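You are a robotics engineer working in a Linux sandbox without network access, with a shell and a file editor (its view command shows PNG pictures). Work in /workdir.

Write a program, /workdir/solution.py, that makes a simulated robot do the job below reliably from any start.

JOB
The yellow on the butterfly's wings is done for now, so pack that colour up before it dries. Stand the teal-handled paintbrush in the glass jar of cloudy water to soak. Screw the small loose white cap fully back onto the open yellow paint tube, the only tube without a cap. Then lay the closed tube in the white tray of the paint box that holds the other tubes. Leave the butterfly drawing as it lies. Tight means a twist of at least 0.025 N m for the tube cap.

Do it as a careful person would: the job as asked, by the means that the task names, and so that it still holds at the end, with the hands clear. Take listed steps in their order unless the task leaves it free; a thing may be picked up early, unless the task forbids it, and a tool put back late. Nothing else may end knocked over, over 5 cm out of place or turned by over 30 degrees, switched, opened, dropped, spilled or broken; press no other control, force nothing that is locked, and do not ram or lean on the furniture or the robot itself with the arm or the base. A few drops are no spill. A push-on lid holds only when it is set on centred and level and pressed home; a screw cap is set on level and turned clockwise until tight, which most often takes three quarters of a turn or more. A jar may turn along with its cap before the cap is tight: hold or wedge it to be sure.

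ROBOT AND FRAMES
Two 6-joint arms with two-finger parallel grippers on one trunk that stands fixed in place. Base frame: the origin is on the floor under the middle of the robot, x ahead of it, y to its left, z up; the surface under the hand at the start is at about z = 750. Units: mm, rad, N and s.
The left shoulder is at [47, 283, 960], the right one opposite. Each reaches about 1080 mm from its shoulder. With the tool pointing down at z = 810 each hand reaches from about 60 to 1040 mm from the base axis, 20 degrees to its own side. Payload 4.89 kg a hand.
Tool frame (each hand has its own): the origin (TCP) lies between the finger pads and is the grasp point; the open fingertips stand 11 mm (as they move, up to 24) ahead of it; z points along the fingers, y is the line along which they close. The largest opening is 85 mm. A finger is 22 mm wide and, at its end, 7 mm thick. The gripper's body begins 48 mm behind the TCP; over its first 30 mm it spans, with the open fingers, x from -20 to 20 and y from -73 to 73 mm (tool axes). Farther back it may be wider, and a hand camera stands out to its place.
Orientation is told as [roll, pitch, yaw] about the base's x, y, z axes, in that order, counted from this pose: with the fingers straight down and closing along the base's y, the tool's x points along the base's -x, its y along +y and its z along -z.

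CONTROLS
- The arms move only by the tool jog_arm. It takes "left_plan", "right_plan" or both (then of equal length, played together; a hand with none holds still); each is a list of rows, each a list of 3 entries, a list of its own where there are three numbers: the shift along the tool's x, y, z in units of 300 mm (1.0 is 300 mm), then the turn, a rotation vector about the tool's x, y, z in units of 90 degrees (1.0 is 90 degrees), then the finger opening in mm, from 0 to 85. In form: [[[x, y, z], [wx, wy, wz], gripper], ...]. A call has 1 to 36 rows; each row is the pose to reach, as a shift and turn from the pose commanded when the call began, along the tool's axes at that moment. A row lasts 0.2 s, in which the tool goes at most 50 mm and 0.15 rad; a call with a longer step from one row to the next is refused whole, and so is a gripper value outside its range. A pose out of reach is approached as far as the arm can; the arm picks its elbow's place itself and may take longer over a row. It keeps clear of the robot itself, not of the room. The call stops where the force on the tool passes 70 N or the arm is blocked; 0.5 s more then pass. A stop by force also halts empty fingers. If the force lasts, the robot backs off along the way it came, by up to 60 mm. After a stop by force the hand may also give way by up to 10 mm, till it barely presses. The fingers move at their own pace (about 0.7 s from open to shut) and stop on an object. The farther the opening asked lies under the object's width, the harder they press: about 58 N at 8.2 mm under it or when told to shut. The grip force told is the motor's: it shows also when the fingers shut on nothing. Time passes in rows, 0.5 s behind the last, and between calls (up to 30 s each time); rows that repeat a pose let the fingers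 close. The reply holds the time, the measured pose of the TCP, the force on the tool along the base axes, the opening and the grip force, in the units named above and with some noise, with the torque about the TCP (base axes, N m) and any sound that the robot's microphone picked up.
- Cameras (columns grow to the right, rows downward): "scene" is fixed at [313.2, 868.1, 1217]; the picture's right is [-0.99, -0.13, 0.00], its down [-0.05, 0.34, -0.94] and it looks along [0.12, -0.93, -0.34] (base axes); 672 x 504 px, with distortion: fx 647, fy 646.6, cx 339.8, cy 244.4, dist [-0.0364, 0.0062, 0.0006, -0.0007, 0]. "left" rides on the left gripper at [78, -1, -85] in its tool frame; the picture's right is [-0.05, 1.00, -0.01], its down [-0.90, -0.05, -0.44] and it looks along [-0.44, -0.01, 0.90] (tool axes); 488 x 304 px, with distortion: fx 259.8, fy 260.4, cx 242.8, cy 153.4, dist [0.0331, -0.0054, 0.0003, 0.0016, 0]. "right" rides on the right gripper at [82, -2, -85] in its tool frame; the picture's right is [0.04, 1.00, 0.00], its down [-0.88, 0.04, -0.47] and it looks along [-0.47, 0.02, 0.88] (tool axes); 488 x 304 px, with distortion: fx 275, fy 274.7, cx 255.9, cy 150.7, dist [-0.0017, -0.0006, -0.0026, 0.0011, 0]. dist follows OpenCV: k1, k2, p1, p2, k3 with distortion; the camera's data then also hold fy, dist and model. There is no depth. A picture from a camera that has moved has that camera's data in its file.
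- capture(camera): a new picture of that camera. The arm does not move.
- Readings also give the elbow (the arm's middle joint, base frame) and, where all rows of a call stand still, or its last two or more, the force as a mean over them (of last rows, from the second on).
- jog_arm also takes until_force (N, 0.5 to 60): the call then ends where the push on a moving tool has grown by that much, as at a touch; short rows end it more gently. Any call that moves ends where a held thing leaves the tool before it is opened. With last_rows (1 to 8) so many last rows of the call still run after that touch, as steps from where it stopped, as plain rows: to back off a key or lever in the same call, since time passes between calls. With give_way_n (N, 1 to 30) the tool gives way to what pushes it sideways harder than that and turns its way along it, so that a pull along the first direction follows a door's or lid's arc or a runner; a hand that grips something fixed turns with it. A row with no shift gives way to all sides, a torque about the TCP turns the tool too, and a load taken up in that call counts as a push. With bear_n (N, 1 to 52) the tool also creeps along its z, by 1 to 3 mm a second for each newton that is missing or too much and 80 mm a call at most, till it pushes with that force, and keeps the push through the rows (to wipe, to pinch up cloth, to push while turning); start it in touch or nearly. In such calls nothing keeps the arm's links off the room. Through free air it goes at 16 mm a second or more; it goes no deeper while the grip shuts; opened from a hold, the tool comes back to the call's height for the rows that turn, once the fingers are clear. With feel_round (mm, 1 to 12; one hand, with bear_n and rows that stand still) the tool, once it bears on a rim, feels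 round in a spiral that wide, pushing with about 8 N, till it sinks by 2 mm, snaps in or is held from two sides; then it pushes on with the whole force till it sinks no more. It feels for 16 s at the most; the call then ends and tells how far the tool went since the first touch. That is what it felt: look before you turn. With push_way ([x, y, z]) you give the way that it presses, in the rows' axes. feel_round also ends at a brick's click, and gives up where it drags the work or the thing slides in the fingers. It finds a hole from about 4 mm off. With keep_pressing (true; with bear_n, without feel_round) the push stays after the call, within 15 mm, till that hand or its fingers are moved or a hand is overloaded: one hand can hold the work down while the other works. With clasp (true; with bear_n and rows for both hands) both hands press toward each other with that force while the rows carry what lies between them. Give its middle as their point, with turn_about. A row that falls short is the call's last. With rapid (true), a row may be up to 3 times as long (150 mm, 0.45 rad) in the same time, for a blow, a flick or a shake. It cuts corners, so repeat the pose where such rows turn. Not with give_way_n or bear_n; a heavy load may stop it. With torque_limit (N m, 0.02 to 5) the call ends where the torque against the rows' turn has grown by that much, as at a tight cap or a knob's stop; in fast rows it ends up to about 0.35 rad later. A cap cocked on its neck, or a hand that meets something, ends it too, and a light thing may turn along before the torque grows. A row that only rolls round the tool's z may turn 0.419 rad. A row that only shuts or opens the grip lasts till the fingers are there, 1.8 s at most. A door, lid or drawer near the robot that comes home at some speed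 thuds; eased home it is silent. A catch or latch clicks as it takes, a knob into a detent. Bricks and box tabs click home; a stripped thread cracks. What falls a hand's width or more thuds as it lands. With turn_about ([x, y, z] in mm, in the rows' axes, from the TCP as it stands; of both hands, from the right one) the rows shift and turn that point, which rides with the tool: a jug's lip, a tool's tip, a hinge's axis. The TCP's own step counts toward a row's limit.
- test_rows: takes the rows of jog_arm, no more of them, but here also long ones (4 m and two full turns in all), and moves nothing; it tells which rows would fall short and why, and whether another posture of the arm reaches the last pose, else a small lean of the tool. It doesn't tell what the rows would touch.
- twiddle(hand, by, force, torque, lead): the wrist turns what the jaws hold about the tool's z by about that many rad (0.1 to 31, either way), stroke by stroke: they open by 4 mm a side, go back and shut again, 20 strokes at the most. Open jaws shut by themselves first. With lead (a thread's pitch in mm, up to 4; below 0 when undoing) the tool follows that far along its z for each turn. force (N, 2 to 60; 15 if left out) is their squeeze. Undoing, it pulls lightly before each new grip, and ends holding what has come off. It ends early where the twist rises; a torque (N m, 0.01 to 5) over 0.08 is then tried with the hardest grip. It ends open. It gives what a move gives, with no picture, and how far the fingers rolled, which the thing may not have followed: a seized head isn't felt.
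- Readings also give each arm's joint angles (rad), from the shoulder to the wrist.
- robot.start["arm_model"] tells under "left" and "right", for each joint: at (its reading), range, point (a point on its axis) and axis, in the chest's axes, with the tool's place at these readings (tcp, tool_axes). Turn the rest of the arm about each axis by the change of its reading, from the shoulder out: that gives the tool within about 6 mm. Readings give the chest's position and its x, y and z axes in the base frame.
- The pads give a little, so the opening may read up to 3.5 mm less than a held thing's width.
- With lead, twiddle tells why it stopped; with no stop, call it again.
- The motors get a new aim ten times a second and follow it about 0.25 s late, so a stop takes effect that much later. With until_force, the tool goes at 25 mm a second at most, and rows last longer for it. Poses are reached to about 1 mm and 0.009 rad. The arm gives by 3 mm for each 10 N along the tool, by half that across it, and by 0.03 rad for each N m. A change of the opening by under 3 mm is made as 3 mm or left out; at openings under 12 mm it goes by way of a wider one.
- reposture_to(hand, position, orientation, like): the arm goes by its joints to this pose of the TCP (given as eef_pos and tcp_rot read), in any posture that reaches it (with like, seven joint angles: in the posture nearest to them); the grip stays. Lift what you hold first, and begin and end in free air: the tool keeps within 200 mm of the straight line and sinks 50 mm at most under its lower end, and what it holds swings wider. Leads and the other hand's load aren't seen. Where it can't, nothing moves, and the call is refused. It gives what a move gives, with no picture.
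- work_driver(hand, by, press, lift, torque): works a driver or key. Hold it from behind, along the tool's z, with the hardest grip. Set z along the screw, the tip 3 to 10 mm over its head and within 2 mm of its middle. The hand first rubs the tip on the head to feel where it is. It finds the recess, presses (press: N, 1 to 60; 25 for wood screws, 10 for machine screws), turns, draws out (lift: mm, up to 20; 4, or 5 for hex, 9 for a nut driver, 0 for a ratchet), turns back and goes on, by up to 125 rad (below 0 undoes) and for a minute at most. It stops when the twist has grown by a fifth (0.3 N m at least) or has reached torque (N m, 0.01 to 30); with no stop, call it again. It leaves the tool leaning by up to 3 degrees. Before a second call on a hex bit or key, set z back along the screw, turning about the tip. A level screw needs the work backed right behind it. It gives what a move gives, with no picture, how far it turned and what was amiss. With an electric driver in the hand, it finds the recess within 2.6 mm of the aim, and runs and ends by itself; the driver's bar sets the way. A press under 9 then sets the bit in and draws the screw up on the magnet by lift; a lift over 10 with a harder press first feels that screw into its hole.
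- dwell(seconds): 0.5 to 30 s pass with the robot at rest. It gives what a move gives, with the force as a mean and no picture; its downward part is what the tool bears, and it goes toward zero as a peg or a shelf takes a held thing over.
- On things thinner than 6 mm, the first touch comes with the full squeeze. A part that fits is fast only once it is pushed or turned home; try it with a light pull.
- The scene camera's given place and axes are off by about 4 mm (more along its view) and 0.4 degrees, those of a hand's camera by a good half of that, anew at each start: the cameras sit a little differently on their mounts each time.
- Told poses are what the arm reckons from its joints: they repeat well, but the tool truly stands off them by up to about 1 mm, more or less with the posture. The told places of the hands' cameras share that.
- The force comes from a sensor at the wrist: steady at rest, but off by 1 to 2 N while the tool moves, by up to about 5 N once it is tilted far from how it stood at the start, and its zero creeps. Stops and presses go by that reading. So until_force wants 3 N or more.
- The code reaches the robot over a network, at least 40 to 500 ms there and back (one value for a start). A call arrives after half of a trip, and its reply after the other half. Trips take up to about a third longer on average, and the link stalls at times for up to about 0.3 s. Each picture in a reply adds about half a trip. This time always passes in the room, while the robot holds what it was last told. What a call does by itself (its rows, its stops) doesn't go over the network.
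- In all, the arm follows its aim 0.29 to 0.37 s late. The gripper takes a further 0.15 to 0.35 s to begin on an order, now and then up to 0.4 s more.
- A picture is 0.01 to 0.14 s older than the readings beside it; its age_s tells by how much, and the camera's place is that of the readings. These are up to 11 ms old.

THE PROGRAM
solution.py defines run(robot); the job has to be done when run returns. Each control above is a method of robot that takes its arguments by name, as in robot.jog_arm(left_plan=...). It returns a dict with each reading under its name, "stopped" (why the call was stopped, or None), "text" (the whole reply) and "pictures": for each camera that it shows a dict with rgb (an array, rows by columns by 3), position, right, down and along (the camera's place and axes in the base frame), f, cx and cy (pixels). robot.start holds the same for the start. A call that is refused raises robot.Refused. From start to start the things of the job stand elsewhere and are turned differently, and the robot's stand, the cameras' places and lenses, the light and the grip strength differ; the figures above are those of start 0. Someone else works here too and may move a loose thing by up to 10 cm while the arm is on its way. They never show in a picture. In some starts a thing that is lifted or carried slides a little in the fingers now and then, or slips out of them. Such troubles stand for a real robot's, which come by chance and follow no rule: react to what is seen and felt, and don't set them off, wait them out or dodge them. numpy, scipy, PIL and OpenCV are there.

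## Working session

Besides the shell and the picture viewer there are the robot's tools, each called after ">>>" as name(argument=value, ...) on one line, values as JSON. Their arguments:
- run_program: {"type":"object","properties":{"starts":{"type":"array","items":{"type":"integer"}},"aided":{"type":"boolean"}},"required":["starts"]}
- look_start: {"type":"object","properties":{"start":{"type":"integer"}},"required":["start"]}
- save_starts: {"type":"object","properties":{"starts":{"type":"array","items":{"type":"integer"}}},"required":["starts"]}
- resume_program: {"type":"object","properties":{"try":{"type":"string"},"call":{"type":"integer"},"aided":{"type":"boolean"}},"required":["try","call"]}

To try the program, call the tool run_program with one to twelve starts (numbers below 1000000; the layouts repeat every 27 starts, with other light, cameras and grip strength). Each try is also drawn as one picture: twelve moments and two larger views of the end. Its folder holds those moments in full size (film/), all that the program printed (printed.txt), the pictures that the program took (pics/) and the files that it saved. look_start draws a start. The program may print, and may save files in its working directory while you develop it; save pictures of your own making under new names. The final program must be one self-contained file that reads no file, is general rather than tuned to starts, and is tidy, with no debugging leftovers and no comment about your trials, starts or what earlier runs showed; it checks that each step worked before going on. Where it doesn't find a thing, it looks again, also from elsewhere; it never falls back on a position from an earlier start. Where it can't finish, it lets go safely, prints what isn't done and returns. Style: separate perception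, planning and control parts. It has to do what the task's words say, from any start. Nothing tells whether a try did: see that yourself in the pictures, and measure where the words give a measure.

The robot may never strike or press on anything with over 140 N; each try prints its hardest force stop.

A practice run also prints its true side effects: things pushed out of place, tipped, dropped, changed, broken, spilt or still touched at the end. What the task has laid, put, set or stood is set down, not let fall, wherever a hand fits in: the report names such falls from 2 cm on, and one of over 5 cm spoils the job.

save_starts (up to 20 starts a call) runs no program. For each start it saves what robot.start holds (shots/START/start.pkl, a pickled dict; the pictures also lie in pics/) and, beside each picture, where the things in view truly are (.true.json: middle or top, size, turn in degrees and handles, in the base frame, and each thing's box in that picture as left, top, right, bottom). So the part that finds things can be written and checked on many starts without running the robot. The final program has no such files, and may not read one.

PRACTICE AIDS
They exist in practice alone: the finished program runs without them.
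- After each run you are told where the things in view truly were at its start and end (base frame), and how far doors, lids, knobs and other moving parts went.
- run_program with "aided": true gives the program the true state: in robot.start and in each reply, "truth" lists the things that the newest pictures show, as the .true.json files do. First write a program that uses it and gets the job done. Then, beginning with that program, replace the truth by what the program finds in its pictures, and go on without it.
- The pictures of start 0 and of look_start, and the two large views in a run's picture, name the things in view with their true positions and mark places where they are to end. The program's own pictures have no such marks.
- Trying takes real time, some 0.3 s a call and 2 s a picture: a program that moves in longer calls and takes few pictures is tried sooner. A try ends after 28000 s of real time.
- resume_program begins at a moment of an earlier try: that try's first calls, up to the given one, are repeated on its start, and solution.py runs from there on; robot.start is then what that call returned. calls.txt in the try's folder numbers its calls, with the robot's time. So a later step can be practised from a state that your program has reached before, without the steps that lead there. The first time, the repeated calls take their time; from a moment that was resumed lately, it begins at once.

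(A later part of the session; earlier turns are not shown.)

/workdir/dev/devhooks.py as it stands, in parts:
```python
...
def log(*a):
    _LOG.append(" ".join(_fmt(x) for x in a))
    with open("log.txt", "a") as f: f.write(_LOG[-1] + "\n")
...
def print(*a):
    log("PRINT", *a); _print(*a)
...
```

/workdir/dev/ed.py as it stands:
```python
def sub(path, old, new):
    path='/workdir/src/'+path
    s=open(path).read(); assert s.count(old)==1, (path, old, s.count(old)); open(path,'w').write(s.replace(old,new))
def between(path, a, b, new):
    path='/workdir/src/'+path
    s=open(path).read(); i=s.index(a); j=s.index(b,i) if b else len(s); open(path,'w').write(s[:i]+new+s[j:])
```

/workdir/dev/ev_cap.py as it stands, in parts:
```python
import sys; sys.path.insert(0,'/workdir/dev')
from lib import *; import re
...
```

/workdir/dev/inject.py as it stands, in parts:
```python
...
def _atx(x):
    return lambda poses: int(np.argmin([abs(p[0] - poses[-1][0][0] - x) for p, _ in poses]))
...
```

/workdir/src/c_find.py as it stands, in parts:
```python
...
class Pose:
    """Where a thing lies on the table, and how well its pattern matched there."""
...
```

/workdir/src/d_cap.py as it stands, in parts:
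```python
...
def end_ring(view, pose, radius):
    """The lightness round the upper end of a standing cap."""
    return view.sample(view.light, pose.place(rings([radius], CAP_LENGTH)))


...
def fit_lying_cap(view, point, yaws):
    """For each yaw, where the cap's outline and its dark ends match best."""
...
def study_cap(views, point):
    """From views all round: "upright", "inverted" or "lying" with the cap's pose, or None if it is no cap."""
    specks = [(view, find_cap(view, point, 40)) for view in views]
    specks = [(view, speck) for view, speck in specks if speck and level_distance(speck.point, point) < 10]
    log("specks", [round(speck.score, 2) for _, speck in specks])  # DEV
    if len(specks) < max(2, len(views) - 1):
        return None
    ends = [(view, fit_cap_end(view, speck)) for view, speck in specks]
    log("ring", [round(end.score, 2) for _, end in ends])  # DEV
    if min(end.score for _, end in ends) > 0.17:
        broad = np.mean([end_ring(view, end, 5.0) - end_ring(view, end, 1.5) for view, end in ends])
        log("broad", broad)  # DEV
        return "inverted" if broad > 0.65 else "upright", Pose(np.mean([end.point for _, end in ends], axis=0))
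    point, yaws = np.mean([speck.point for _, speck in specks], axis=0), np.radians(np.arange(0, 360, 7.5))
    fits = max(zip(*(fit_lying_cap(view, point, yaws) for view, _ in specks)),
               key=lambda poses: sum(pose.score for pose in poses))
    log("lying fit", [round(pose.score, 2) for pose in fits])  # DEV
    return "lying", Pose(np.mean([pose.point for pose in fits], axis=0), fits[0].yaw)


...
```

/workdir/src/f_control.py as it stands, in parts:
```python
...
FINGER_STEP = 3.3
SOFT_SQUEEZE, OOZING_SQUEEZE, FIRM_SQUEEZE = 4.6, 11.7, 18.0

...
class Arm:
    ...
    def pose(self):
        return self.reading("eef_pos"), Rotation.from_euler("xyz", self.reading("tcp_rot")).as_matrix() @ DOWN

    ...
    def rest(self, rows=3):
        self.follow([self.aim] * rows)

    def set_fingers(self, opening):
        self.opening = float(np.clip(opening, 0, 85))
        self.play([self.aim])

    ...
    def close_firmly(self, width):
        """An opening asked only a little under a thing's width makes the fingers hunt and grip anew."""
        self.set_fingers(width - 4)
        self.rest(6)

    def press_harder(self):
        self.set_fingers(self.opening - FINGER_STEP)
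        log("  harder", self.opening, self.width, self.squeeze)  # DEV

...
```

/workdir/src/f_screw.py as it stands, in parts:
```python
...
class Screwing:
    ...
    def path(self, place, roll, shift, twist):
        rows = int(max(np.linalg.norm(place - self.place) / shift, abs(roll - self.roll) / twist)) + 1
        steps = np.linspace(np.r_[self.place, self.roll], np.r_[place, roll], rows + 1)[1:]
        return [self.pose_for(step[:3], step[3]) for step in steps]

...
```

```bash
cd /workdir && sed -n 150,179p src/e_plan.py; cat dev/build.sh dev/devhooks.py dev/inject.py; cat /tmp/plans.py; cat dev/ed.py; cat dev/sum.sh dev/lg.sh
```

```text
        return self.in_hand(box_corners(np.add(self.grasp.ends, (-4, 4)), (-half, half), (-4, 2 * half - 4)))

    @property
    def balls(self):
        radius = self.grasp.width / 2
        return balls_along(*self.in_hand([[end, 0, radius] for end in self.grasp.ends]), radius)

    def turned_round(self):
        """Tool poses that lay the thing where it was, but the other way round."""
        position, axes = self.home
        spins = [turn(Z, angle) for angle in np.radians([180, 160, -160, 140, -140, 120, -120])]
        return [(self.pose.point + spin @ (position - self.pose.point), spin @ axes) for spin in spins]


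def slot_poses(slot, height):
    """Tool poses with the held tube that high over its slot. The tool leans where the arm is short of reach."""
    tips = slot.place([-CLOSED_TUBE.along - 1, 0, TRAY_TOP + 1 + height])
    leant = [(tips + FINGER_HALF_WIDTH * lean * Z, tool_axes(slot.yaw, lean)) for lean in (0, 0.07, 0.14, 0.21, 0.28)]
    return [(position - fingertip_reach(CLOSED_TUBE.width) * axes[:, 2], axes) for position, axes in leant]


HOLDING_TILT = np.radians(58)
HOLDING_AXES = turn(X, HOLDING_TILT) @ tool_axes(np.pi / 2)


def facing_axes(slope):
    """Axes of the left hand in line with a thing that the right hand holds up, and that lay with this slope."""
    return turn(X, HOLDING_TILT + slope - np.pi / 2) @ DOWN


#!/bin/bash
# build.sh [final] : concatenates src into solution.py (dev build keeps "# DEV" lines and the hooks)
cd /workdir
if [ "$1" = final ]; then cat src/*.py | grep -v '# DEV$' > solution.py
else cat src/*.py dev/devhooks.py $1 > solution.py; fi
python3 -c "import ast;ast.parse(open('/workdir/solution.py').read())" && wc -l solution.py


import pickle, time
_LOG = []
def _fmt(a):
    if isinstance(a, Pose): return f"<{np.round(a.point, 1).tolist()} {np.degrees(a.yaw):.1f}d s={a.score:.2f}>"
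    if isinstance(a, np.ndarray): return str(np.round(a.astype(float), 2).tolist())
    if isinstance(a, (float, np.floating)): return f"{a:.2f}"
    return str(a)
def log(*a):
    _LOG.append(" ".join(_fmt(x) for x in a))
    with open("log.txt", "a") as f: f.write(_LOG[-1] + "\n")
_print = print
def print(*a):
    log("PRINT", *a); _print(*a)
_N = [0]
def trace(link, control, arguments):
    _N[0] += 1
    r = link.readings
    extra = [l[:160] for l in r["text"].split("\n") if l and not l.startswith(("left_", "right_", "chest", "clock", "left joints", "right joints", "stops so far"))]
    if extra: log(f"   [{_N[0]} t={r['clock']}]", *extra, "| w", r["left_gripper_width"], r["right_gripper_width"], "f", r["left_grasp_force"], r["right_grasp_force"])
    with open("trace.txt", "a") as f:
        f.write(f"{_N[0]} t={r['clock']} {list(arguments)} " + " ".join(f"{s[0].upper()} {r[s+'_eef_pos']} F{r[s+'_force']} w{r[s+'_gripper_width']} g{r[s+'_grasp_force']}" for s in ("left", "right")) + f" {r['stopped'] or ''}\n")
_picture, _view_init, _LAST = Link.picture, View.__init__, {}
def _pic(self, camera):
    _N[0] += 1
    log(f"   [{_N[0]} picture {camera}]")
    _LAST.update(side=camera, readings={k: v for k, v in self.readings.items() if k not in ("pictures", "text")})
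    return _picture(self, camera)
def _init(self, picture, hidden=(), shift=0.0):
    with open(f"view_{_N[0]:03d}.pkl", "wb") as f:
        pickle.dump(dict(picture=picture, fingers=hidden, shift=shift, **_LAST), f)
    _view_init(self, picture, hidden, shift)
Link.picture, View.__init__ = _pic, _init


# fault injection: INJECT = list of (side, load name, predicate(arm, poses) -> row index or None)
import inspect as _inspect
_play = Arm.play
_PENDING = []
def _stack():
    return [f.function for f in _inspect.stack(0)]
def _inj_play(self, poses, **options):
    if _PENDING and self.load and self.side == _PENDING[0][0] and self.load.grasp.name == _PENDING[0][1] and len(poses) > 3:
        side, name, where, part = _PENDING[0]
        k = None
        if all(w in _stack() for w in where.split()):
            k = part(poses) if callable(part) else int(part * (len(poses) - 1))
        if k is not None:
            _PENDING.pop(0)
            _play(self, poses[:k + 1])
            was = self.opening
            log("INJECT drop", name, where, self.pose[0])
            self.opening = self.width + 8
            _play(self, [self.aim] * 3)
            self.opening = was
            _play(self, [self.aim] * 6)
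            return "the held thing left the tool"
    return _play(self, poses, **options)
Arm.play = _inj_play
def _atx(x):
    return lambda poses: int(np.argmin([abs(p[0] - poses[-1][0][0] - x) for p, _ in poses]))
def _leant(part):
    return lambda poses: int(part * (len(poses) - 1)) if poses[-1][1][2, 2] > -0.7 else None
_KEYS = [662.6, 554.1, 605.9, 547.8, 651.8, 605.4, 537.6, 513.0, 660.7, 696.0, 541.7, 537.3, 627.9, 495.0, 518.6, 630.4, 585.9]
_run = run
def run(robot):
    key = int(np.argmin(np.abs(np.array(_KEYS) - robot.start["right_eef_pos"][0])))
    log("key", key)
    _PENDING.extend(PLANS.get(key, []))
    _run(robot)
PLANS = {
 1: [("left","brush","bring_brush_over",_leant(1.0)), ("right","tube","close_tube put_down",0.3), ("right","tube","lay_in_slot",_atx(-60))],
 3: [("left","brush","bring_brush_over",_leant(0.75)), ("left","cap","sight",0.5), ("right","tube","lay_in_slot",_atx(-280))],
 9: [("left","cap","pick_up",1.0), ("left","cap","hold_up",0.7), ("left","cap","hold_up",1.0), ("right","tube","lay_in_slot",_atx(-20))],
 12: [("right","tube","hold_up",0.8), ("left","cap","set_on",1.0), ("right","tube","lay_in_slot",_atx(-170))],
 13: [("left","cap","hold_up",0.5), ("left","cap","hold_up",0.9),("right","tube","close_tube put_down",0.7)],
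}

def sub(path, old, new):
    path='/workdir/src/'+path
    s=open(path).read(); assert s.count(old)==1, (path, old, s.count(old)); open(path,'w').write(s.replace(old,new))
def between(path, a, b, new):
    path='/workdir/src/'+path
    s=open(path).read(); i=s.index(a); j=s.index(b,i) if b else len(s); open(path,'w').write(s[:i]+new+s[j:])
#!/bin/bash
# one compact paragraph a try
for d in /workdir/runs/$1*; do echo "== $(basename $d)"; grep -E "^(grip|mouth \[|neck in|bear|twist|jar stayed|brush in|wears|cap |handed|tray again|lowered|in slot|laid tube|  harder|PRINT|camera shift)|left the tool|passed its limit|heard" $d/log.txt | sed -E 's/; the commanded pose[^|]*//; s/^grip (\w+) [0-9.]+ ([0-9.]+)0 ([0-9.]+)0 .*/\1 \2\/\3/; s/^bear \[[^]]*\] \[.*, ([-0-9.]+)\] RF.*/b\1/; s/^twist ([-0-9.]+) at ([0-9.]+).*/T\1@\2/; s/^mouth (\[[^]]*\]).*/m\1/; s/^neck in hand /n/; s/^camera shift /c/; s/stopped in row/row/; s/the held thing left the tool/LEFT/; s/^ +//; s/^tray again <\[[^]]*\]/tray/' | sed -E 's/^(jar stayed|brush in jar|c\[|tray ).*//; s/ <\[[^>]*( s=[0-9.]+)>/\1/' | grep . | tr '\n' ';' ; echo; done
#!/bin/bash
# lg.sh run [from-pattern]
cat /workdir/runs/$1*/log.txt | sed -n "/${2:-.}/,\$p" | grep -v -E "^(neck|mouth) dot|as much as was asked|^\[.  File" | sed -E 's/; the commanded pose[^|]*//; s/   \[([0-9]+) picture (.).*/[\1\2]/' | awk '/^\[[0-9]+[lr]\]$/{printf "%s",$0;next}{print}' | cut -c1-200
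```

```bash
cd /workdir && ls runs/029_start1 | head -30; tail -60 runs/029_start1/log.txt | cut -c1-220; cat runs/029_start1/printed.txt | tail -20
```

```text
calls.txt
film
film.png
log.txt
pics
printed.txt
solution.py
trace.txt
view_002.pkl
view_004.pkl
view_006.pkl
view_008.pkl
view_010.pkl
view_022.pkl
view_023.pkl
view_033.pkl
view_035.pkl
view_037.pkl
view_039.pkl
view_041.pkl
view_043.pkl
view_046.pkl
view_048.pkl
view_050.pkl
view_052.pkl
view_054.pkl
view_056.pkl
view_058.pkl
view_060.pkl
view_062.pkl
tube fit 0.83 0.45 0 1.54 0.49
close tube None
tube fit 0.81 0.34 -30 0.54 0.00
survey tube None
   [542 picture right]
survey tube None
   [544 picture right]
survey tube None
   [546 picture right]
survey tube None
   [548 picture right]
tube fit 0.82 0.42 0 0.60 1.00
survey tube <[745.6, 348.8, 742.0] 462.8d s=0.42>
   [550 picture right]
tube fit 0.83 0.43 0 0.55 0.00
survey tube <[749.8, -245.9, 742.0] 96.8d s=0.43>
   [552 picture right]
tube fit 0.91 0.52 0 1.59 0.00
close tube None
tube fit 1.01 0.45 0 0.55 0.61
survey tube <[750.8, -232.4, 742.0] 71.8d s=0.45>
   [554 picture right]
tube fit 0.93 0.49 0 1.59 0.00
close tube None
tube fit 1.04 0.48 0 0.55 0.03
survey tube <[758.0, -222.1, 742.0] 62.8d s=0.48>
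   [556 picture right]
tube fit 0.92 0.36 0 1.78 0.00
close tube None
PRINT Setback: the tube is nowhere to be seen.
   [562 picture right]
tube fit 0.85 0.43 0 0.52 0.94
survey tube <[714.8, -183.9, 742.0] 176.3d s=0.43>
   [564 picture right]
tube fit 0.83 0.48 0 1.62 0.80
close tube None
survey tube None
   [566 picture right]
survey tube None
   [568 picture right]
survey tube None
   [570 picture right]
survey tube None
   [572 picture right]
tube fit 0.82 0.43 0 0.60 1.00
survey tube <[745.6, 348.7, 742.0] 463.2d s=0.43>
   [574 picture right]
tube fit 0.82 0.41 0 0.55 0.00
survey tube <[750.8, -245.3, 742.0] 91.5d s=0.41>
   [576 picture right]
tube fit 0.90 0.51 0 1.60 0.00
close tube None
tube fit 1.00 0.44 0 0.55 1.00
survey tube <[754.6, -227.8, 742.0] 67.0d s=0.44>
   [578 picture right]
tube fit 0.90 0.55 -30 2.02 0.00
close tube None
survey tube None
PRINT Setback: the tube is nowhere to be seen.
PRINT Not done: the tube is closed, but not in its tray.
Setback: the brush is not in the fingers.
Setback: the neck or the cap's mouth does not show.
Setback: the tube is not in the fingers.
Setback: the tube came to lie outside its slot.
Setback: the tube is nowhere to be seen.
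Setback: the tube is nowhere to be seen.
Setback: the tube is nowhere to be seen.
Setback: the tube is nowhere to be seen.
Setback: the tube is nowhere to be seen.
Setback: the tube is nowhere to be seen.
Not done: the tube is closed, but not in its tray.
```

```bash
cd /workdir && dev/lg.sh 029_start1/ "^slot" 2>/dev/null | head -50; echo ------; grep -n "" runs/029_start1/log.txt | sed -n '/slot </,$p' | grep -v picture | head -50 | cut -c1-220; echo -----; grep -n "" runs/029_start12/log.txt | sed -n '/slot </,$p' | grep -v picture | head -50 | cut -c1-220
```

```text
------
232:slot <[930.7, -168.7, 742.2] 4.9d s=0.00>
234:tube fit 1.25 1.11 0 1.54 1.00
235:again tube <[466.4, -105.9, 742.2] 297.5d s=1.11>
236:   [390 t=710.8] stopped in row 11 (right hand): the force on the tool changed by as much as was asked; the commanded pose now lies on the row's line, as far along as the tool g | w 22.40 32.80 f 0.00 0.00
237:touch True 742.02 742.23
238:  squeeze 15.20 16.00 4.90
239:grip tube 15.20 16.00 4.90 [0.0, -0.4, 0.0]
240:INJECT drop tube lay_in_slot [855.6, -161.5, 814.1]
241:  harder 11.90 11.20 0.10
243:tray again <[895.3, -239.8, 742.2] 4.8d s=0.93> [-0.0, 0.16, 0.0]
244:laid tube <[873.5, -173.5, 742.2] -85.6d s=0.65>
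245:in slot 57.44 0.18 -1.00
246:   [409 t=745.6] stopped in row 16 (right hand): the force on the tool changed by as much as was asked; the commanded pose now lies on the row's line, as far along as the tool g | w 22.40 32.40 f 0.00 0.00
247:touch True 758.93 742.02
248:grip tube 11.50 12.30 7.30 [0.2, -0.7, 4.1]
249:   [415 t=753.4] stopped in row 3 (right hand): the held thing left the tool; the commanded pose is now the measured one | w 22.40 11.20 f 0.10 0.30
250:  harder 8.20 8.50 0.10
252:tray again <[895.3, -239.2, 742.2] 4.8d s=0.93> [-0.05, 0.73, 0.0]
253:laid tube <[873.8, -167.8, 742.2] -92.2d s=0.51>
254:in slot 56.77 4.91 -0.99
255:   [422 t=769.8] stopped in row 14 (right hand): the force on the tool changed by as much as was asked; the commanded pose now lies on the row's line, as far along as the tool g | w 22.40 32.80 f 0.10 0.60
256:touch True 763.43 742.02
257:grip tube 11.50 12.00 0.10 [-0.1, -0.2, 0.3]
258:  harder 8.20 7.50 0.10
260:tray again <[895.6, -239.3, 742.2] 4.7d s=0.92> [0.29, 0.65, 0.0]
261:laid tube <[879.6, -168.8, 742.2] -60.1d s=0.51>
262:in slot 51.45 3.56 -0.90
263:   [434 t=793.3] stopped in row 15 (right hand): the force on the tool changed by as much as was asked; the commanded pose now lies on the row's line, as far along as the tool g | w 22.40 32.80 f 0.00 0.70
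264:touch True 761.62 742.02
265:grip tube 11.50 12.00 0.10 [0.4, -0.5, 1.6]
266:  harder 8.20 8.10 0.30
267:PRINT Setback: the tube came to lie outside its slot.
269:tube fit 0.85 0.42 0 0.52 0.92
270:survey tube <[714.3, -184.2, 742.0] 176.1d s=0.42>
272:tube fit 0.83 0.46 0 1.60 1.00
273:close tube None
274:tube fit 0.80 0.33 60 0.54 0.00
275:survey tube None
277:survey tube None
279:survey tube None
281:survey tube None
283:tube fit 0.81 0.42 0 0.60 1.00
284:survey tube <[745.5, 349.0, 742.0] 462.4d s=0.42>
286:tube fit 0.83 0.43 0 0.55 0.00
287:survey tube <[750.7, -246.0, 742.0] 94.4d s=0.43>
289:tube fit 0.92 0.52 0 1.59 0.00
290:close tube None
291:tube fit 1.00 0.44 0 0.55 0.99
292:survey tube <[755.1, -228.3, 742.0] 63.6d s=0.44>
294:tube fit 0.90 0.39 30 1.77 0.00
-----
309:slot <[934.2, -253.1, 760.0] -2.0d s=0.00>
311:tube fit 1.00 0.92 0 1.63 1.00
312:again tube <[347.3, -112.3, 760.0] 293.4d s=0.92>
313:   [532 t=1189.9] stopped in row 11 (right hand): the force on the tool changed by as much as was asked; the commanded pose now lies on the row's line, as far along as the tool g | w 22.60 32.60 f 0.00 0.30
314:touch True 760.52 760.03
315:  squeeze 15.20 15.90 2.50
316:  squeeze 14.75 15.90 3.10
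317:   [547 t=1214.3] stopped in row 2 (right hand): the held thing left the tool; the commanded pose is now the measured one | w 22.60 15.50 f 0.10 6.30
318:  squeeze 14.30 15.90 5.20
319:grip tube 14.30 15.90 5.20 [0.2, 0.5, -0.3]
320:INJECT drop tube lay_in_slot [729.8, -210.4, 830.1]
321:  harder 11.00 11.10 0.10
323:tray again <[890.5, -319.5, 760.0] -2.0d s=0.98> [-0.01, 0.15, 0.0]
324:laid tube <[772.1, -194.5, 760.0] 34.7d s=0.84>
325:in slot 164.10 52.73 0.60
326:   [561 t=1247.5] stopped in row 24 (right hand): the force on the tool changed by as much as was asked; the commanded pose now lies on the row's line, as far along as the tool g | w 22.60 32.60 f 0.10 0.00
327:touch True 761.52 760.52
328:grip tube 11.50 11.80 0.80 [0.6, 0.6, -0.2]
329:  harder 8.20 11.10 10.00
330:PRINT Setback: the tube was coming loose in the fingers.
331:   [573 t=1269.2] stopped in row 11 (right hand): the force on the tool changed by as much as was asked; the commanded pose now lies on the row's line, as far along as the tool g | w 29.20 11.10 f 0.10 10.40
332:put down [772.1, -194.0, 24.77] [0.3, 0.2, 0.8]
334:survey tube None
336:survey tube None
338:tube fit 0.89 0.49 30 0.67 0.83
339:survey tube <[655.3, -245.1, 760.5] 26.6d s=0.49>
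341:tube fit 0.88 0.56 0 1.65 0.83
342:close tube None
343:tube fit 0.88 0.43 0 0.64 0.96
344:survey tube <[702.6, -239.6, 760.5] 358.3d s=0.43>
346:tube fit 0.89 0.47 0 1.80 0.59
347:close tube None
348:tube fit 1.05 0.59 0 0.64 0.14
349:survey tube <[711.6, -257.3, 760.5] 304.5d s=0.59>
351:tube fit 0.88 0.46 0 1.63 0.00
352:close tube None
354:tube fit 0.87 0.47 90 0.66 0.93
355:survey tube <[421.2, 275.7, 760.5] 441.9d s=0.47>
357:survey tube None
359:tube fit 0.86 0.41 0 0.60 0.00
360:survey tube <[722.9, -252.2, 760.5] 184.6d s=0.41>
362:tube fit 0.89 0.47 0 1.67 0.00
363:close tube None
364:tube fit 0.86 0.44 0 0.63 0.90
365:survey tube <[660.5, -242.1, 760.5] 205.9d s=0.44>
367:tube fit 0.89 0.56 0 1.66 0.82
368:close tube None
369:tube fit 0.83 0.39 90 0.65 0.12
370:survey tube None
371:PRINT Setback: the tube is nowhere to be seen.
```

```bash
cd /workdir && cat > /tmp/e.py <<'EOF'
import sys; sys.path.insert(0,'/workdir/dev')
from ed import *
sub('d_cap.py','''    if len(specks) < max(2, len(views) - 1):
''','''    if len(specks) < max(2, len(views) - 1) or np.mean([speck.score for _, speck in specks]) < 2.66:
''')
sub('d_cap.py','''    if min(end.score for _, end in ends) > 0.17:''','''    if np.mean([end.score for _, end in ends]) > 0.2:''')
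sub('d_cap.py','''    return "lying", Pose(np.mean([pose.point for pose in fits], axis=0), fits[0].yaw)
''','''    if np.mean([pose.score for pose in fits]) < 0.45:
        return None
    return "lying", Pose(np.mean([pose.point for pose in fits], axis=0), fits[0].yaw)
''')
sub('f_control.py','''        """An opening asked only a little under a thing's width makes the fingers hunt and grip anew."""
        self.set_fingers(width - 4)
        self.rest(6)
''','''        """Closes to well under a thing's width, and further if it turns out narrower."""
        self.set_fingers(width - 4)
        self.rest(6)
        if self.squeeze < SECURE_SQUEEZE and self.opening > 2 * FINGER_STEP:
            self.press_harder()
''')
sub('f_control.py','''SOFT_SQUEEZE, OOZING_SQUEEZE, FIRM_SQUEEZE = 4.6, 11.7, 18.0''','''SOFT_SQUEEZE, SECURE_SQUEEZE, OOZING_SQUEEZE, FIRM_SQUEEZE = 4.6, 10.0, 11.7, 18.0''')
EOF
python3 /tmp/e.py && dev/build.sh && cat dev/ev_cap.py && time python3 dev/ev_cap.py '02[5-9]*' | tail -80 | cut -c1-200
```

```text
1757 solution.py
import sys; sys.path.insert(0,'/workdir/dev')
from lib import *; import re
from multiprocessing import Pool
cv2.setNumThreads(1)
def job(a):
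    run,ns,p,s=a; logs=[]; S.log=lambda *x: logs.append(np.round(np.array(x[1],float),2).tolist())
    r=S.study_cap([kept(run,n) for n in ns],p)
    return f"{run[:3]}_{run[9:]} {ns[0]} {p[:2].round().astype(int)} {s} {r and r[0]} {r and round(np.degrees(r[1].yaw))} "+str(logs).replace(' ','').replace('0.','.')
J=[];seen=set()
for f in sorted(glob.glob(f'/workdir/runs/{sys.argv[1]}/log.txt')):
    run=f.split('/')[-2]; txt=re.sub(r'.*stops so far.*\n','',open(f).read())
    for k,m in enumerate(re.finditer(r'close cap <(\[.*?\]).*s=(.*)>\n((?:   \[\d+ picture right\]\n){3,4})',txt)):
        p=np.array(eval(m[1])); key=(run,*(p[:2]//12))
        if key in seen or (k==0 and len(sys.argv)<3): continue
        seen.add(key); J.append((run,[int(n) for n in re.findall(r'\d+',m[3])],p,m[2]))
if __name__=='__main__':
    with Pool(2) as P: print('\n'.join(P.map(job,J)))
025_11 392 [503 -41] 2.91 upright 0 [[2.99,2.92,2.91,2.98],[.33,.65,.44,.4],.31]
027_1 292 [ 455 -206] 2.88 lying 255 [[2.82,2.78,2.87,2.86],[.08,.02,.12,.12],[.71,.91,.66,.75]]
027_1 302 [644 182] 2.52 None None [[]]
027_1 359 [ 484 -177] 2.90 lying 82 [[2.87,2.85,2.82,2.79],[.13,.27,.17,.04],[.73,.92,.67,.74]]
027_2 209 [299 -87] 2.92 upright 0 [[2.91,2.86,2.91,2.92],[.37,.62,.42,.41],.39]
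027_4 204 [512 -82] 2.90 lying 232 [[2.96,2.8,2.91,2.88],[.07,.1,.22,.11],[.66,1.0,.55,.73]]
027_6 104 [ 464 -126] 2.89 upright 0 [[2.96,2.89,2.89,2.94],[.2,.3,.25,.21],.24]
028_0 178 [ 483 -164] 2.76 upright 0 [[2.73,2.85,2.83,2.74],[.28,.48,.34,.28],.28]
028_2 176 [ 480 -140] 2.95 lying 60 [[2.95,2.84,2.92,2.85],[.05,.23,.14,.09],[.68,1.06,.54,.81]]
028_2 229 [ 480 -140] 2.92 upright 0 [[2.96,2.92,2.91,2.94],[.34,.42,.42,.37],.35]
028_4 169 [526 -73] 2.86 lying 210 [[2.94,2.81,2.91,2.86],[.07,.06,.16,.1],[.62,.91,.61,.68]]
028_4 179 [526 -72] 2.85 lying 210 [[2.95,2.82,2.9,2.88],[.08,.08,.19,.09],[.63,.89,.59,.69]]
028_6 92 [ 464 -126] 2.93 lying 240 [[2.94,2.83,2.93,2.9],[.08,.17,.21,.06],[.6,.71,.49,.63]]
028_6 397 [481  12] 2.93 upright 0 [[2.95,2.93,2.89,2.94],[.17,.36,.28,.2],.25]
029_1 143 [492 -73] 2.88 upright 0 [[2.92,2.86,2.87,2.88],[.3,.56,.48,.27],.29]
029_12 127 [ 504 -116] 2.93 upright 0 [[2.96,2.9,2.91,2.96],[.29,.44,.39,.41],.29]
029_12 268 [405 -25] 2.89 lying 225 [[2.97,2.83,2.91,2.91],[.06,.1,.24,.1],[.63,1.07,.47,.82]]
029_13 129 [801  10] 2.53 None None [[2.58,2.67,2.67,2.65]]
029_13 141 [ 484 -321] 2.90 lying 308 [[2.91,2.79,2.88,2.76],[.05,.18,.18,.09],[.64,.54,.77,.55]]
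029_13 327 [447 -91] 2.92 upright 0 [[2.96,2.92,2.91,2.93],[.23,.46,.39,.44],.32]
029_13 411 [ 495 -348] 2.94 upright 0 [[2.93,2.81,2.91,2.87],[.24,.46,.26,.32],.29]
029_3 130 [644  54] 2.71 lying 210 [[2.69,2.61,2.74,2.67],[.08,.14,.19,.13],[.7,.64,.4,.79]]
029_9 125 [ 458 -107] 2.91 lying 225 [[2.97,2.82,2.93,2.9],[.08,.1,.19,.08],[.66,.98,.4,.71]]
029_9 147 [ 659 -363] 2.53 None None [[2.6,2.69,2.51]]
029_9 263 [ 659 -312] 2.59 None None [[2.63,2.64,2.63,2.59]]
029_9 313 [ 457 -108] 2.93 lying 218 [[2.98,2.85,2.96,2.97],[.07,.15,.2,.06],[.72,1.01,.41,.76]]
029_9 345 [612 154] 2.52 None None [[2.52]]
029_9 355 [ 661 -313] 2.65 None None [[2.62,2.66,2.65,2.62]]
029_9 391 [789 113] 2.58 None None [[2.61,2.65,2.73,2.61]]
029_9 448 [ 660 -312] 2.57 None None [[2.63,2.64,2.63,2.58]]
029_9 519 [ 660 -312] 2.58 None None [[2.62,2.64,2.63,2.59]]
real	0m27.848s
user	0m54.611s
sys	0m0.212s
```

```bash
cd /workdir && time python3 dev/ev_cap.py '02[0-9]*' all > /tmp/caps.txt; grep upright /tmp/caps.txt | python3 -c "
import sys,numpy as np
r=[]
for l in sys.stdin:
    a=eval(l.split(' ')[-1]); r.append((round(np.mean(a[1]),2),round(np.mean(a[0]),2),a[2],l.split(' ')[0]))
print(len(r)); print(sorted(r)[:10]); print(sorted(r,key=lambda x:x[1])[:6]); print(sorted(r,key=lambda x:-x[2])[:6])"; grep -v upright /tmp/caps.txt | grep -v "^02[789]" | cut -c1-150
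```

```text
46
[(np.float64(0.24), np.float64(2.92), 0.26, '027_6'), (np.float64(0.25), np.float64(2.93), 0.24, '028_6'), (np.float64(0.25), np.float64(2.93), 0.25, '028_6'), (np.float64(0.3), np.float64(2.84), 0.35, '025_14'), (np.float64(0.32), np.float64(2.88), 0.29, '029_13'), (np.float64(0.32), np.float64(2.9), 0.26, '021_13'), (np.float64(0.33), np.float64(2.86), 0.31, '027_0'), (np.float64(0.33), np.float64(2.93), 0.38, '026_29'), (np.float64(0.34), np.float64(2.79), 0.28, '028_0'), (np.float64(0.34), np.float64(2.85), 0.45, '026_27')]
[(np.float64(0.34), np.float64(2.79), 0.28, '028_0'), (np.float64(0.3), np.float64(2.84), 0.35, '025_14'), (np.float64(0.34), np.float64(2.85), 0.45, '026_27'), (np.float64(0.33), np.float64(2.86), 0.31, '027_0'), (np.float64(0.36), np.float64(2.86), 0.34, '028_0'), (np.float64(0.37), np.float64(2.88), 0.25, '026_32')]
[(np.float64(0.34), np.float64(2.85), 0.45, '026_27'), (np.float64(0.45), np.float64(2.9), 0.39, '027_2'), (np.float64(0.33), np.float64(2.93), 0.38, '026_29'), (np.float64(0.35), np.float64(2.92), 0.37, '020_5'), (np.float64(0.46), np.float64(2.93), 0.36, '027_2'), (np.float64(0.41), np.float64(2.93), 0.35, '020_2')]
020_2 118 [ 530 -125] 2.89 lying 165 [[2.93,2.89,2.87,2.91],[.07,.12,.05,.13],[.75,.61,.93,.71]]
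real	0m42.490s
user	1m18.603s
sys	0m0.310s
```

```bash
cd /workdir && grep -H "^again cap" runs/02*/log.txt | sed -E 's/runs\/(.*)\/log.txt.*(s=([0-9.-]+)>|None)/\3 \1/' | sort -n | head -30 | tr '\n' ';'; cat dev/lib.py; ls shots | tr '\n' ' '
```

```text
0.08 025_start14;0.19 029_start13;0.19 029_start13;0.20 026_start34;0.24 020_start5;0.24 025_start16;0.24 029_start1;0.24 029_start13;0.24 029_start13;0.25 021_start10;0.25 029_start12;0.26 026_start34;0.26 027_start4;0.26 027_start6;0.26 029_start1;0.26 029_start13;0.27 021_start13;0.27 025_start9;0.27 026_start31;0.27 026_start34;0.27 027_start1;0.27 027_start1;0.27 027_start6;0.27 028_start0;0.27 028_start6;0.27 029_start12;0.27 029_start13;0.28 020_start5;0.28 025_start16;0.28 026_start31;import glob, json, pickle, sys, types
import numpy as np, cv2
from PIL import Image
S = types.ModuleType('S'); sys.modules['S'] = S
exec(compile(''.join(open(f).read() for f in sorted(glob.glob('/workdir/src/*.py'))), 'src', 'exec'), S.__dict__)
np.set_printoptions(precision=2, suppress=True, linewidth=200)
def truth(s):
    out = {}
    for c in ['scene','left','right']:
        for t in json.load(open(f'/workdir/shots/{s%27}/pics/000_{c}.true.json'))['things']:
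            if t['name']=='tube cap' and t['tilt']==90: continue
            out[t['name']] = t
    return out
def shot(s, cam):
    d = pickle.load(open(f'/workdir/shots/{s}/start.pkl','rb'))
    hid = [] if cam=='scene' else [b @ S.DOWN.T + d[cam+'_eef_pos'] for b in S.finger_boxes(85)]
    return S.View(d['pictures'][cam], hid)
def pic(path):
    p = json.load(open(path[:-4]+'.json')); p['rgb'] = np.array(Image.open(path).convert('RGB')); return p
def tile(ims, cols, out='/tmp/a.png'):
    ims = [np.clip(i,0,255).astype(np.uint8) for i in ims]
    ims = [np.dstack([i]*3) if i.ndim==2 else i for i in ims]
    h, w = max(i.shape[0] for i in ims), max(i.shape[1] for i in ims)
    W = np.zeros((h*((len(ims)+cols-1)//cols), w*cols, 3), np.uint8)
    for k,i in enumerate(ims): W[h*(k//cols):h*(k//cols)+i.shape[0], w*(k%cols):w*(k%cols)+i.shape[1]] = i
    Image.fromarray(W).save(out)
def ortho(v, c, yaw, hx, hy, step, layer=None, grid=10):
    a, b = np.arange(-hx, hx, step), np.arange(-hy, hy, step)
    P = np.array(c,float) + a[None,:,None]*S.heading(yaw) + b[:,None,None]*S.heading(yaw-np.pi/2)
    im = v.sample(v.rgb if layer is None else layer, P).copy()
    if grid:
        for i in np.where(np.abs((a+step/2) % grid) < step)[0]:
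            for j in np.where(np.abs((b+step/2) % grid) < step)[0]: im[j:j+2,i:i+2] = (255,0,0) if abs(a[i])>1 and abs(b[j])>1 else (0,0,255)
    return im

S.log = lambda *a: None
def kept(run, n):
    d = pickle.load(open((glob.glob(f'/workdir/runs/{run}/view_{n:03d}.pkl') or glob.glob(f'/workdir/runs/{run}*/**/view_{n:03d}.pkl', recursive=True))[0],'rb'))
    v = S.View(d['picture'], d['fingers'], d['shift']); v.d = d; return v
0 1 10 11 12 13 14 15 16 2 3 4 5 6 7 8 9 
```

```bash
cd /workdir && grep -B8 -A6 "again cap.*s=0.08" runs/025_start14/log.txt | cut -c1-160; cat > /tmp/e.py <<'EOF'
import sys; sys.path.insert(0,'/workdir/dev')
from ed import *
between('d_cap.py','    if np.mean([end.score for _, end in ends]) > 0.2:','def find_dot','''    ringed = np.mean([end.score for _, end in ends])
    if ringed < 0.25:
        point, yaws = np.mean([speck.point for _, speck in specks], axis=0), np.radians(np.arange(0, 360, 7.5))
        fits = max(zip(*(fit_lying_cap(view, point, yaws) for view, _ in specks)),
                   key=lambda poses: sum(pose.score for pose in poses))
        log("lying fit", [round(pose.score, 2) for pose in fits])  # DEV
        if np.mean([pose.score for pose in fits]) > max(0.45, 3 * ringed):
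            return "lying", Pose(np.mean([pose.point for pose in fits], axis=0), fits[0].yaw)
    if ringed < 0.14:
        return None
    broad = np.mean([end_ring(view, end, 5.0) - end_ring(view, end, 1.5) for view, end in ends])
    log("broad", broad)  # DEV
    return "inverted" if broad > 0.65 else "upright", Pose(np.mean([end.point for _, end in ends], axis=0))


''')
EOF
python3 /tmp/e.py && python3 dev/ev_cap.py '02[0-9]*' all > /tmp/caps2.txt; diff <(cut -d' ' -f1-7 /tmp/caps.txt | sed 's/\[\[.*//') <(cut -d' ' -f1-7 /tmp/caps2.txt | sed 's/\[\[.*//'); grep "_6 " /tmp/caps2.txt
```

```text
   [57 t=102.2] stopped in row 11 (right hand): the force on the tool changed by as much as was asked; the commanded pose now lies on the row's line, as far alo
touch True 747.83 747.75
  squeeze 15.20 16.30 3.50
  squeeze 15.00 16.10 4.90
grip tube 15.00 16.10 4.90 [0.0, -0.3, 0.6]
   [71 picture left]
again cap <[417.0, -121.7, 747.8] 0.0d s=0.35>
   [73 picture left]
again cap <[418.9, -122.5, 747.8] 0.0d s=0.08>
camera shift [0.81, 0.77, 0.0]
   [75 picture left]
again cap <[424.4, -122.1, 747.8] 0.0d s=0.39>
   [80 t=143.5] stopped in row 11 (left hand): the force on the tool changed by as much as was asked; the commanded pose now lies on the row's line, as far alon
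touch True 747.53 747.83
grip cap 6.00 10.30 43.30 [-0.2, 0.1, -0.4]
027_6 47 [ 465 -126] 2.89 upright 0 [[2.96,2.9,2.88,2.93],[.19,.27,.28,.22],[.54,.24,.56,.3],.26]
028_6 50 [ 467 -126] 2.88 upright 0 [[2.96,2.93,2.89,2.93],[.13,.33,.28,.25],[.56,.23,.52,.29],.24]
028_6 397 [481  12] 2.93 upright 0 [[2.95,2.93,2.89,2.94],[.17,.36,.28,.2],.25]
```

```bash
cd /workdir && cat > /tmp/plans.py <<'EOF'
PLANS = {
 1: [("right","tube","lay_in_slot",_atx(-60))],
 9: [("left","cap","pick_up",1.0), ("left","cap","hold_up",0.7), ("right","tube","lay_in_slot",_atx(-20))],
 12: [("right","tube","lay_in_slot",_atx(-170))],
 13: [("left","cap","hold_up",0.5)],
}
_study = study_cap
_FLIP = [1]
def study_cap(views, point):
    r = _study(views, point)
    if r and r[0] == "lying" and _FLIP:
        _FLIP.pop(); r[1].yaw += np.pi; log("INJECT flip")
    return r
EOF
dev/build.sh "dev/inject.py /tmp/plans.py"
```

```text
1809 solution.py
```

>>> run_program(starts=[1,9,12,13], aided=true)

```text
start 1: the program ran to its end; ended at 755 s after 400 calls; force stops 0; side effects: none; picture: runs/030_start1/film.png
truly, at the start (base frame, mm): teal paintbrush middle [487.0, 275.0, 745.0], turned 6.0 degrees; water jar middle [378.0, 449.0, 788.0], turned 40.0 degrees; lemon yellow paint tube middle [464.0, 20.0, 746.0], turned -86.0 degrees; moulded tube tray middle [896.0, -243.0, 749.0], turned -85.0 degrees; butterfly drawing middle [798.0, -20.0, 742.0], its own corners [[641.0, 73.0, 743.0], [658.0, -136.0, 743.0], [954.0, -112.0, 743.0], [937.0, 97.0, 743.0]], 100% lying open; tube cap middle [492.0, -73.0, 748.0], turned -48.0 degrees; eraser middle [656.0, 251.0, 747.0], turned -71.0 degrees; colour test sheet middle [648.0, 368.0, 742.0], its own corners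 [[531.0, 420.0, 743.0], [560.0, 275.0, 743.0], [766.0, 316.0, 743.0], [737.0, 461.0, 743.0]], 100% lying open; paint-stained palette middle [706.0, -268.0, 750.0], turned -119.0 degrees
truly, at the end (base frame, mm): teal paintbrush middle [374.0, 472.0, 830.0], turned 16.0 degrees; water jar middle [378.0, 449.0, 788.0], turned 40.0 degrees; lemon yellow paint tube middle [879.0, -126.0, 747.0], turned -54.0 degrees; moulded tube tray middle [897.0, -244.0, 749.0], turned -85.0 degrees; butterfly drawing middle [798.0, -20.0, 742.0], its own corners [[641.0, 73.0, 743.0], [658.0, -136.0, 743.0], [954.0, -112.0, 743.0], [937.0, 97.0, 743.0]], 100% lying open; colour test sheet middle [648.0, 368.0, 742.0], its own corners [[531.0, 420.0, 743.0], [560.0, 275.0, 743.0], [766.0, 316.0, 743.0], [737.0, 461.0, 743.0]], 100% lying open; eraser middle [656.0, 251.0, 747.0], turned -71.0 degrees; ruler middle [595.0, 595.0, 743.0], turned -2.0 degrees; mixing dish middle [713.0, -439.0, 752.0], turned -36.0 degrees; paint-stained palette middle [706.0, -268.0, 750.0], turned -119.0 degrees; sketching pencil middle [699.0, 182.0, 745.0], turned -90.0 degrees
Setback: the tube came to lie outside its slot.
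Setback: the tube is nowhere to be seen.
Setback: the tube is nowhere to be seen.
Setback: the tube is nowhere to be seen.
Setback: the tube is nowhere to be seen.
Setback: the tube is nowhere to be seen.
Setback: the tube is nowhere to be seen.
Not done: the tube is closed, but not in its tray.

start 9: the program ran to its end; ended at 1247 s after 635 calls; force stops 0; side effects: none; picture: runs/030_start9/film.png
truly, at the start (base frame, mm): teal paintbrush middle [526.0, 241.0, 744.0], turned -178.0 degrees; water jar middle [406.0, 258.0, 787.0], turned -24.0 degrees; lemon yellow paint tube middle [464.0, -6.0, 745.0], turned -90.0 degrees; moulded tube tray middle [858.0, -325.0, 748.0], turned -93.0 degrees; butterfly drawing middle [789.0, -91.0, 741.0], its own corners [[646.0, 21.0, 742.0], [636.0, -189.0, 742.0], [933.0, -202.0, 742.0], [942.0, 8.0, 742.0]], 100% lying open; paint-stained palette middle [656.0, -323.0, 749.0], turned -147.0 degrees; tube cap middle [779.0, -370.0, 750.0], turned 87.0 degrees; tube cap middle [780.0, -352.0, 750.0], turned 87.0 degrees; tube cap middle [779.0, -387.0, 750.0], turned 87.0 degrees; tube cap middle [782.0, -335.0, 750.0], turned 87.0 degrees; tube cap middle [782.0, -318.0, 750.0], turned 87.0 degrees; tube cap middle [783.0, -301.0, 750.0], turned 87.0 degrees; empty zinc white paint tube middle [816.0, -388.0, 750.0], turned 87.0 degrees; tube cap middle [783.0, -284.0, 750.0], turned 87.0 degrees; ivory black paint tube middle [816.0, -371.0, 750.0], turned 87.0 degrees; mauve paint tube middle [817.0, -354.0, 750.0], turned 87.0 degrees
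truly, at the end (base frame, mm): teal paintbrush middle [399.0, 280.0, 828.0], turned 133.0 degrees; water jar middle [406.0, 258.0, 787.0], turned -24.0 degrees; lemon yellow paint tube middle [906.0, -255.0, 750.0], turned 87.0 degrees; moulded tube tray middle [858.0, -325.0, 748.0], turned -93.0 degrees; butterfly drawing middle [789.0, -90.0, 741.0], its own corners [[645.0, 21.0, 742.0], [636.0, -189.0, 742.0], [933.0, -202.0, 742.0], [942.0, 8.0, 742.0]], 100% lying open; paint-stained palette middle [656.0, -323.0, 749.0], turned -147.0 degrees; colour test sheet middle [690.0, 313.0, 741.0], its own corners [[580.0, 379.0, 742.0], [590.0, 232.0, 742.0], [800.0, 246.0, 742.0], [790.0, 394.0, 742.0]], 100% lying open; eraser middle [592.0, 166.0, 746.0], turned -29.0 degrees; ruler middle [689.0, 472.0, 742.0], turned 3.0 degrees; mixing dish middle [729.0, -505.0, 751.0], turned -47.0 degrees; cotton rag middle [629.0, -649.0, 746.0], its own corners [[548.0, -604.0, 741.0], [545.0, -708.0, 761.0], [692.0, -656.0, 755.0], [711.0, -584.0, 742.0]], 53% lying open; tube cap middle [779.0, -387.0, 750.0], turned 87.0 degrees; tube cap middle [779.0, -370.0, 750.0], turned 87.0 degrees; tube cap middle [780.0, -352.0, 750.0], turned 87.0 degrees
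Setback: the cap is not in the fingers.
Setback: the cap is not in the fingers.
Setback: the tube came to lie outside its slot.

start 12: the program ran to its end; ended at 711 s after 339 calls; force stops 0; side effects: none; picture: runs/030_start12/film.png
truly, at the start (base frame, mm): teal paintbrush middle [542.0, 237.0, 763.0], turned 0.0 degrees; water jar middle [400.0, 233.0, 806.0], turned 31.0 degrees; lemon yellow paint tube middle [491.0, -14.0, 765.0], turned -91.0 degrees; moulded tube tray middle [891.0, -325.0, 767.0], turned -92.0 degrees; butterfly drawing middle [818.0, -91.0, 760.0], its own corners [[673.0, 19.0, 761.0], [667.0, -191.0, 761.0], [964.0, -200.0, 761.0], [970.0, 10.0, 761.0]], 100% lying open; paint-stained palette middle [695.0, -322.0, 768.0], turned -89.0 degrees; tube cap middle [506.0, -117.0, 766.0], turned -89.0 degrees; tube cap middle [818.0, -250.0, 769.0], turned 88.0 degrees; tube cap middle [816.0, -267.0, 769.0], turned 88.0 degrees; tube cap middle [815.0, -284.0, 769.0], turned 88.0 degrees; tube cap middle [815.0, -302.0, 769.0], turned 88.0 degrees; tube cap middle [814.0, -319.0, 769.0], turned 88.0 degrees; tube cap middle [815.0, -336.0, 769.0], turned 88.0 degrees; crimson lake paint tube middle [854.0, -251.0, 769.0], turned 88.0 degrees; scarlet lake paint tube middle [852.0, -268.0, 769.0], turned 88.0 degrees; burnt sienna paint tube middle [851.0, -286.0, 769.0], turned 88.0 degrees
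truly, at the end (base frame, mm): teal paintbrush middle [394.0, 251.0, 848.0], turned 18.0 degrees; water jar middle [401.0, 229.0, 806.0], turned 30.0 degrees; lemon yellow paint tube middle [936.0, -254.0, 769.0], turned 90.0 degrees; moulded tube tray middle [891.0, -325.0, 767.0], turned -92.0 degrees; butterfly drawing middle [818.0, -91.0, 760.0], its own corners [[673.0, 19.0, 761.0], [666.0, -191.0, 761.0], [963.0, -201.0, 761.0], [970.0, 9.0, 761.0]], 100% lying open; paint-stained palette middle [695.0, -322.0, 768.0], turned -89.0 degrees; colour test sheet middle [713.0, 311.0, 760.0], its own corners [[603.0, 376.0, 761.0], [615.0, 229.0, 761.0], [824.0, 246.0, 761.0], [812.0, 393.0, 761.0]], 100% lying open; ruler middle [735.0, 503.0, 761.0], turned 19.0 degrees; mixing dish middle [741.0, -506.0, 770.0], turned -47.0 degrees; eraser middle [703.0, 182.0, 765.0], turned -63.0 degrees
Setback: the tube came to lie outside its slot.

start 13: the program ran to its end; ended at 1067 s after 590 calls; force stops 0; side effects: none; picture: runs/030_start13/film.png
truly, at the start (base frame, mm): teal paintbrush middle [542.0, 155.0, 758.0], turned -5.0 degrees; water jar middle [551.0, 387.0, 801.0], turned 64.0 degrees; lemon yellow paint tube middle [471.0, -89.0, 759.0], turned -96.0 degrees; moulded tube tray middle [843.0, -433.0, 762.0], turned -97.0 degrees; butterfly drawing middle [790.0, -194.0, 755.0], its own corners [[654.0, -73.0, 756.0], [631.0, -281.0, 756.0], [926.0, -315.0, 756.0], [949.0, -106.0, 756.0]], 100% lying open; tube cap middle [463.0, -196.0, 761.0], turned -93.0 degrees; eraser middle [593.0, 98.0, 760.0], turned -48.0 degrees; paint-stained palette middle [644.0, -422.0, 763.0], turned -80.0 degrees; colour test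 sheet middle [719.0, 216.0, 755.0], its own corners [[614.0, 289.0, 756.0], [614.0, 142.0, 756.0], [824.0, 142.0, 756.0], [824.0, 290.0, 756.0]], 100% lying open; sketching pencil middle [732.0, 24.0, 758.0], turned -101.0 degrees; tube cap middle [776.0, -352.0, 764.0], turned 83.0 degrees; tube cap middle [773.0, -369.0, 764.0], turned 83.0 degrees; tube cap middle [771.0, -386.0, 764.0], turned 83.0 degrees; tube cap middle [770.0, -403.0, 764.0], turned 83.0 degrees; tube cap middle [767.0, -420.0, 764.0], turned 84.0 degrees; tube cap middle [766.0, -437.0, 764.0], turned 83.0 degrees
truly, at the end (base frame, mm): teal paintbrush middle [552.0, 410.0, 842.0], turned -6.0 degrees; water jar middle [551.0, 388.0, 801.0], turned 64.0 degrees; lemon yellow paint tube middle [443.0, -103.0, 759.0], turned -97.0 degrees; moulded tube tray middle [843.0, -433.0, 762.0], turned -97.0 degrees; butterfly drawing middle [790.0, -194.0, 755.0], its own corners [[654.0, -73.0, 756.0], [631.0, -281.0, 756.0], [926.0, -315.0, 756.0], [949.0, -106.0, 756.0]], 100% lying open; paint-stained palette middle [644.0, -422.0, 763.0], turned -80.0 degrees; tube cap middle [662.0, -259.0, 760.0], turned -18.0 degrees; mixing dish middle [615.0, -621.0, 765.0], turned -100.0 degrees; tube cap middle [767.0, -420.0, 764.0], turned 84.0 degrees; tube cap middle [770.0, -403.0, 764.0], turned 83.0 degrees; tube cap middle [771.0, -386.0, 764.0], turned 83.0 degrees; tube cap middle [766.0, -437.0, 764.0], turned 83.0 degrees; tube cap middle [763.0, -454.0, 764.0], turned 83.0 degrees; eraser middle [593.0, 98.0, 760.0], turned -48.0 degrees; tube cap middle [773.0, -369.0, 764.0], turned 83.0 degrees; tube cap middle [761.0, -471.0, 764.0], turned 83.0 degrees
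Setback: the cap is not in the fingers.
Setback: the cap is nowhere to be seen.
Setback: the cap is nowhere to be seen.
Setback: the cap is nowhere to be seen.
Setback: the cap is nowhere to be seen.
Setback: the cap is nowhere to be seen.
Setback: the cap is nowhere to be seen.
Not done: the tube is not closed, and not in its tray.
```

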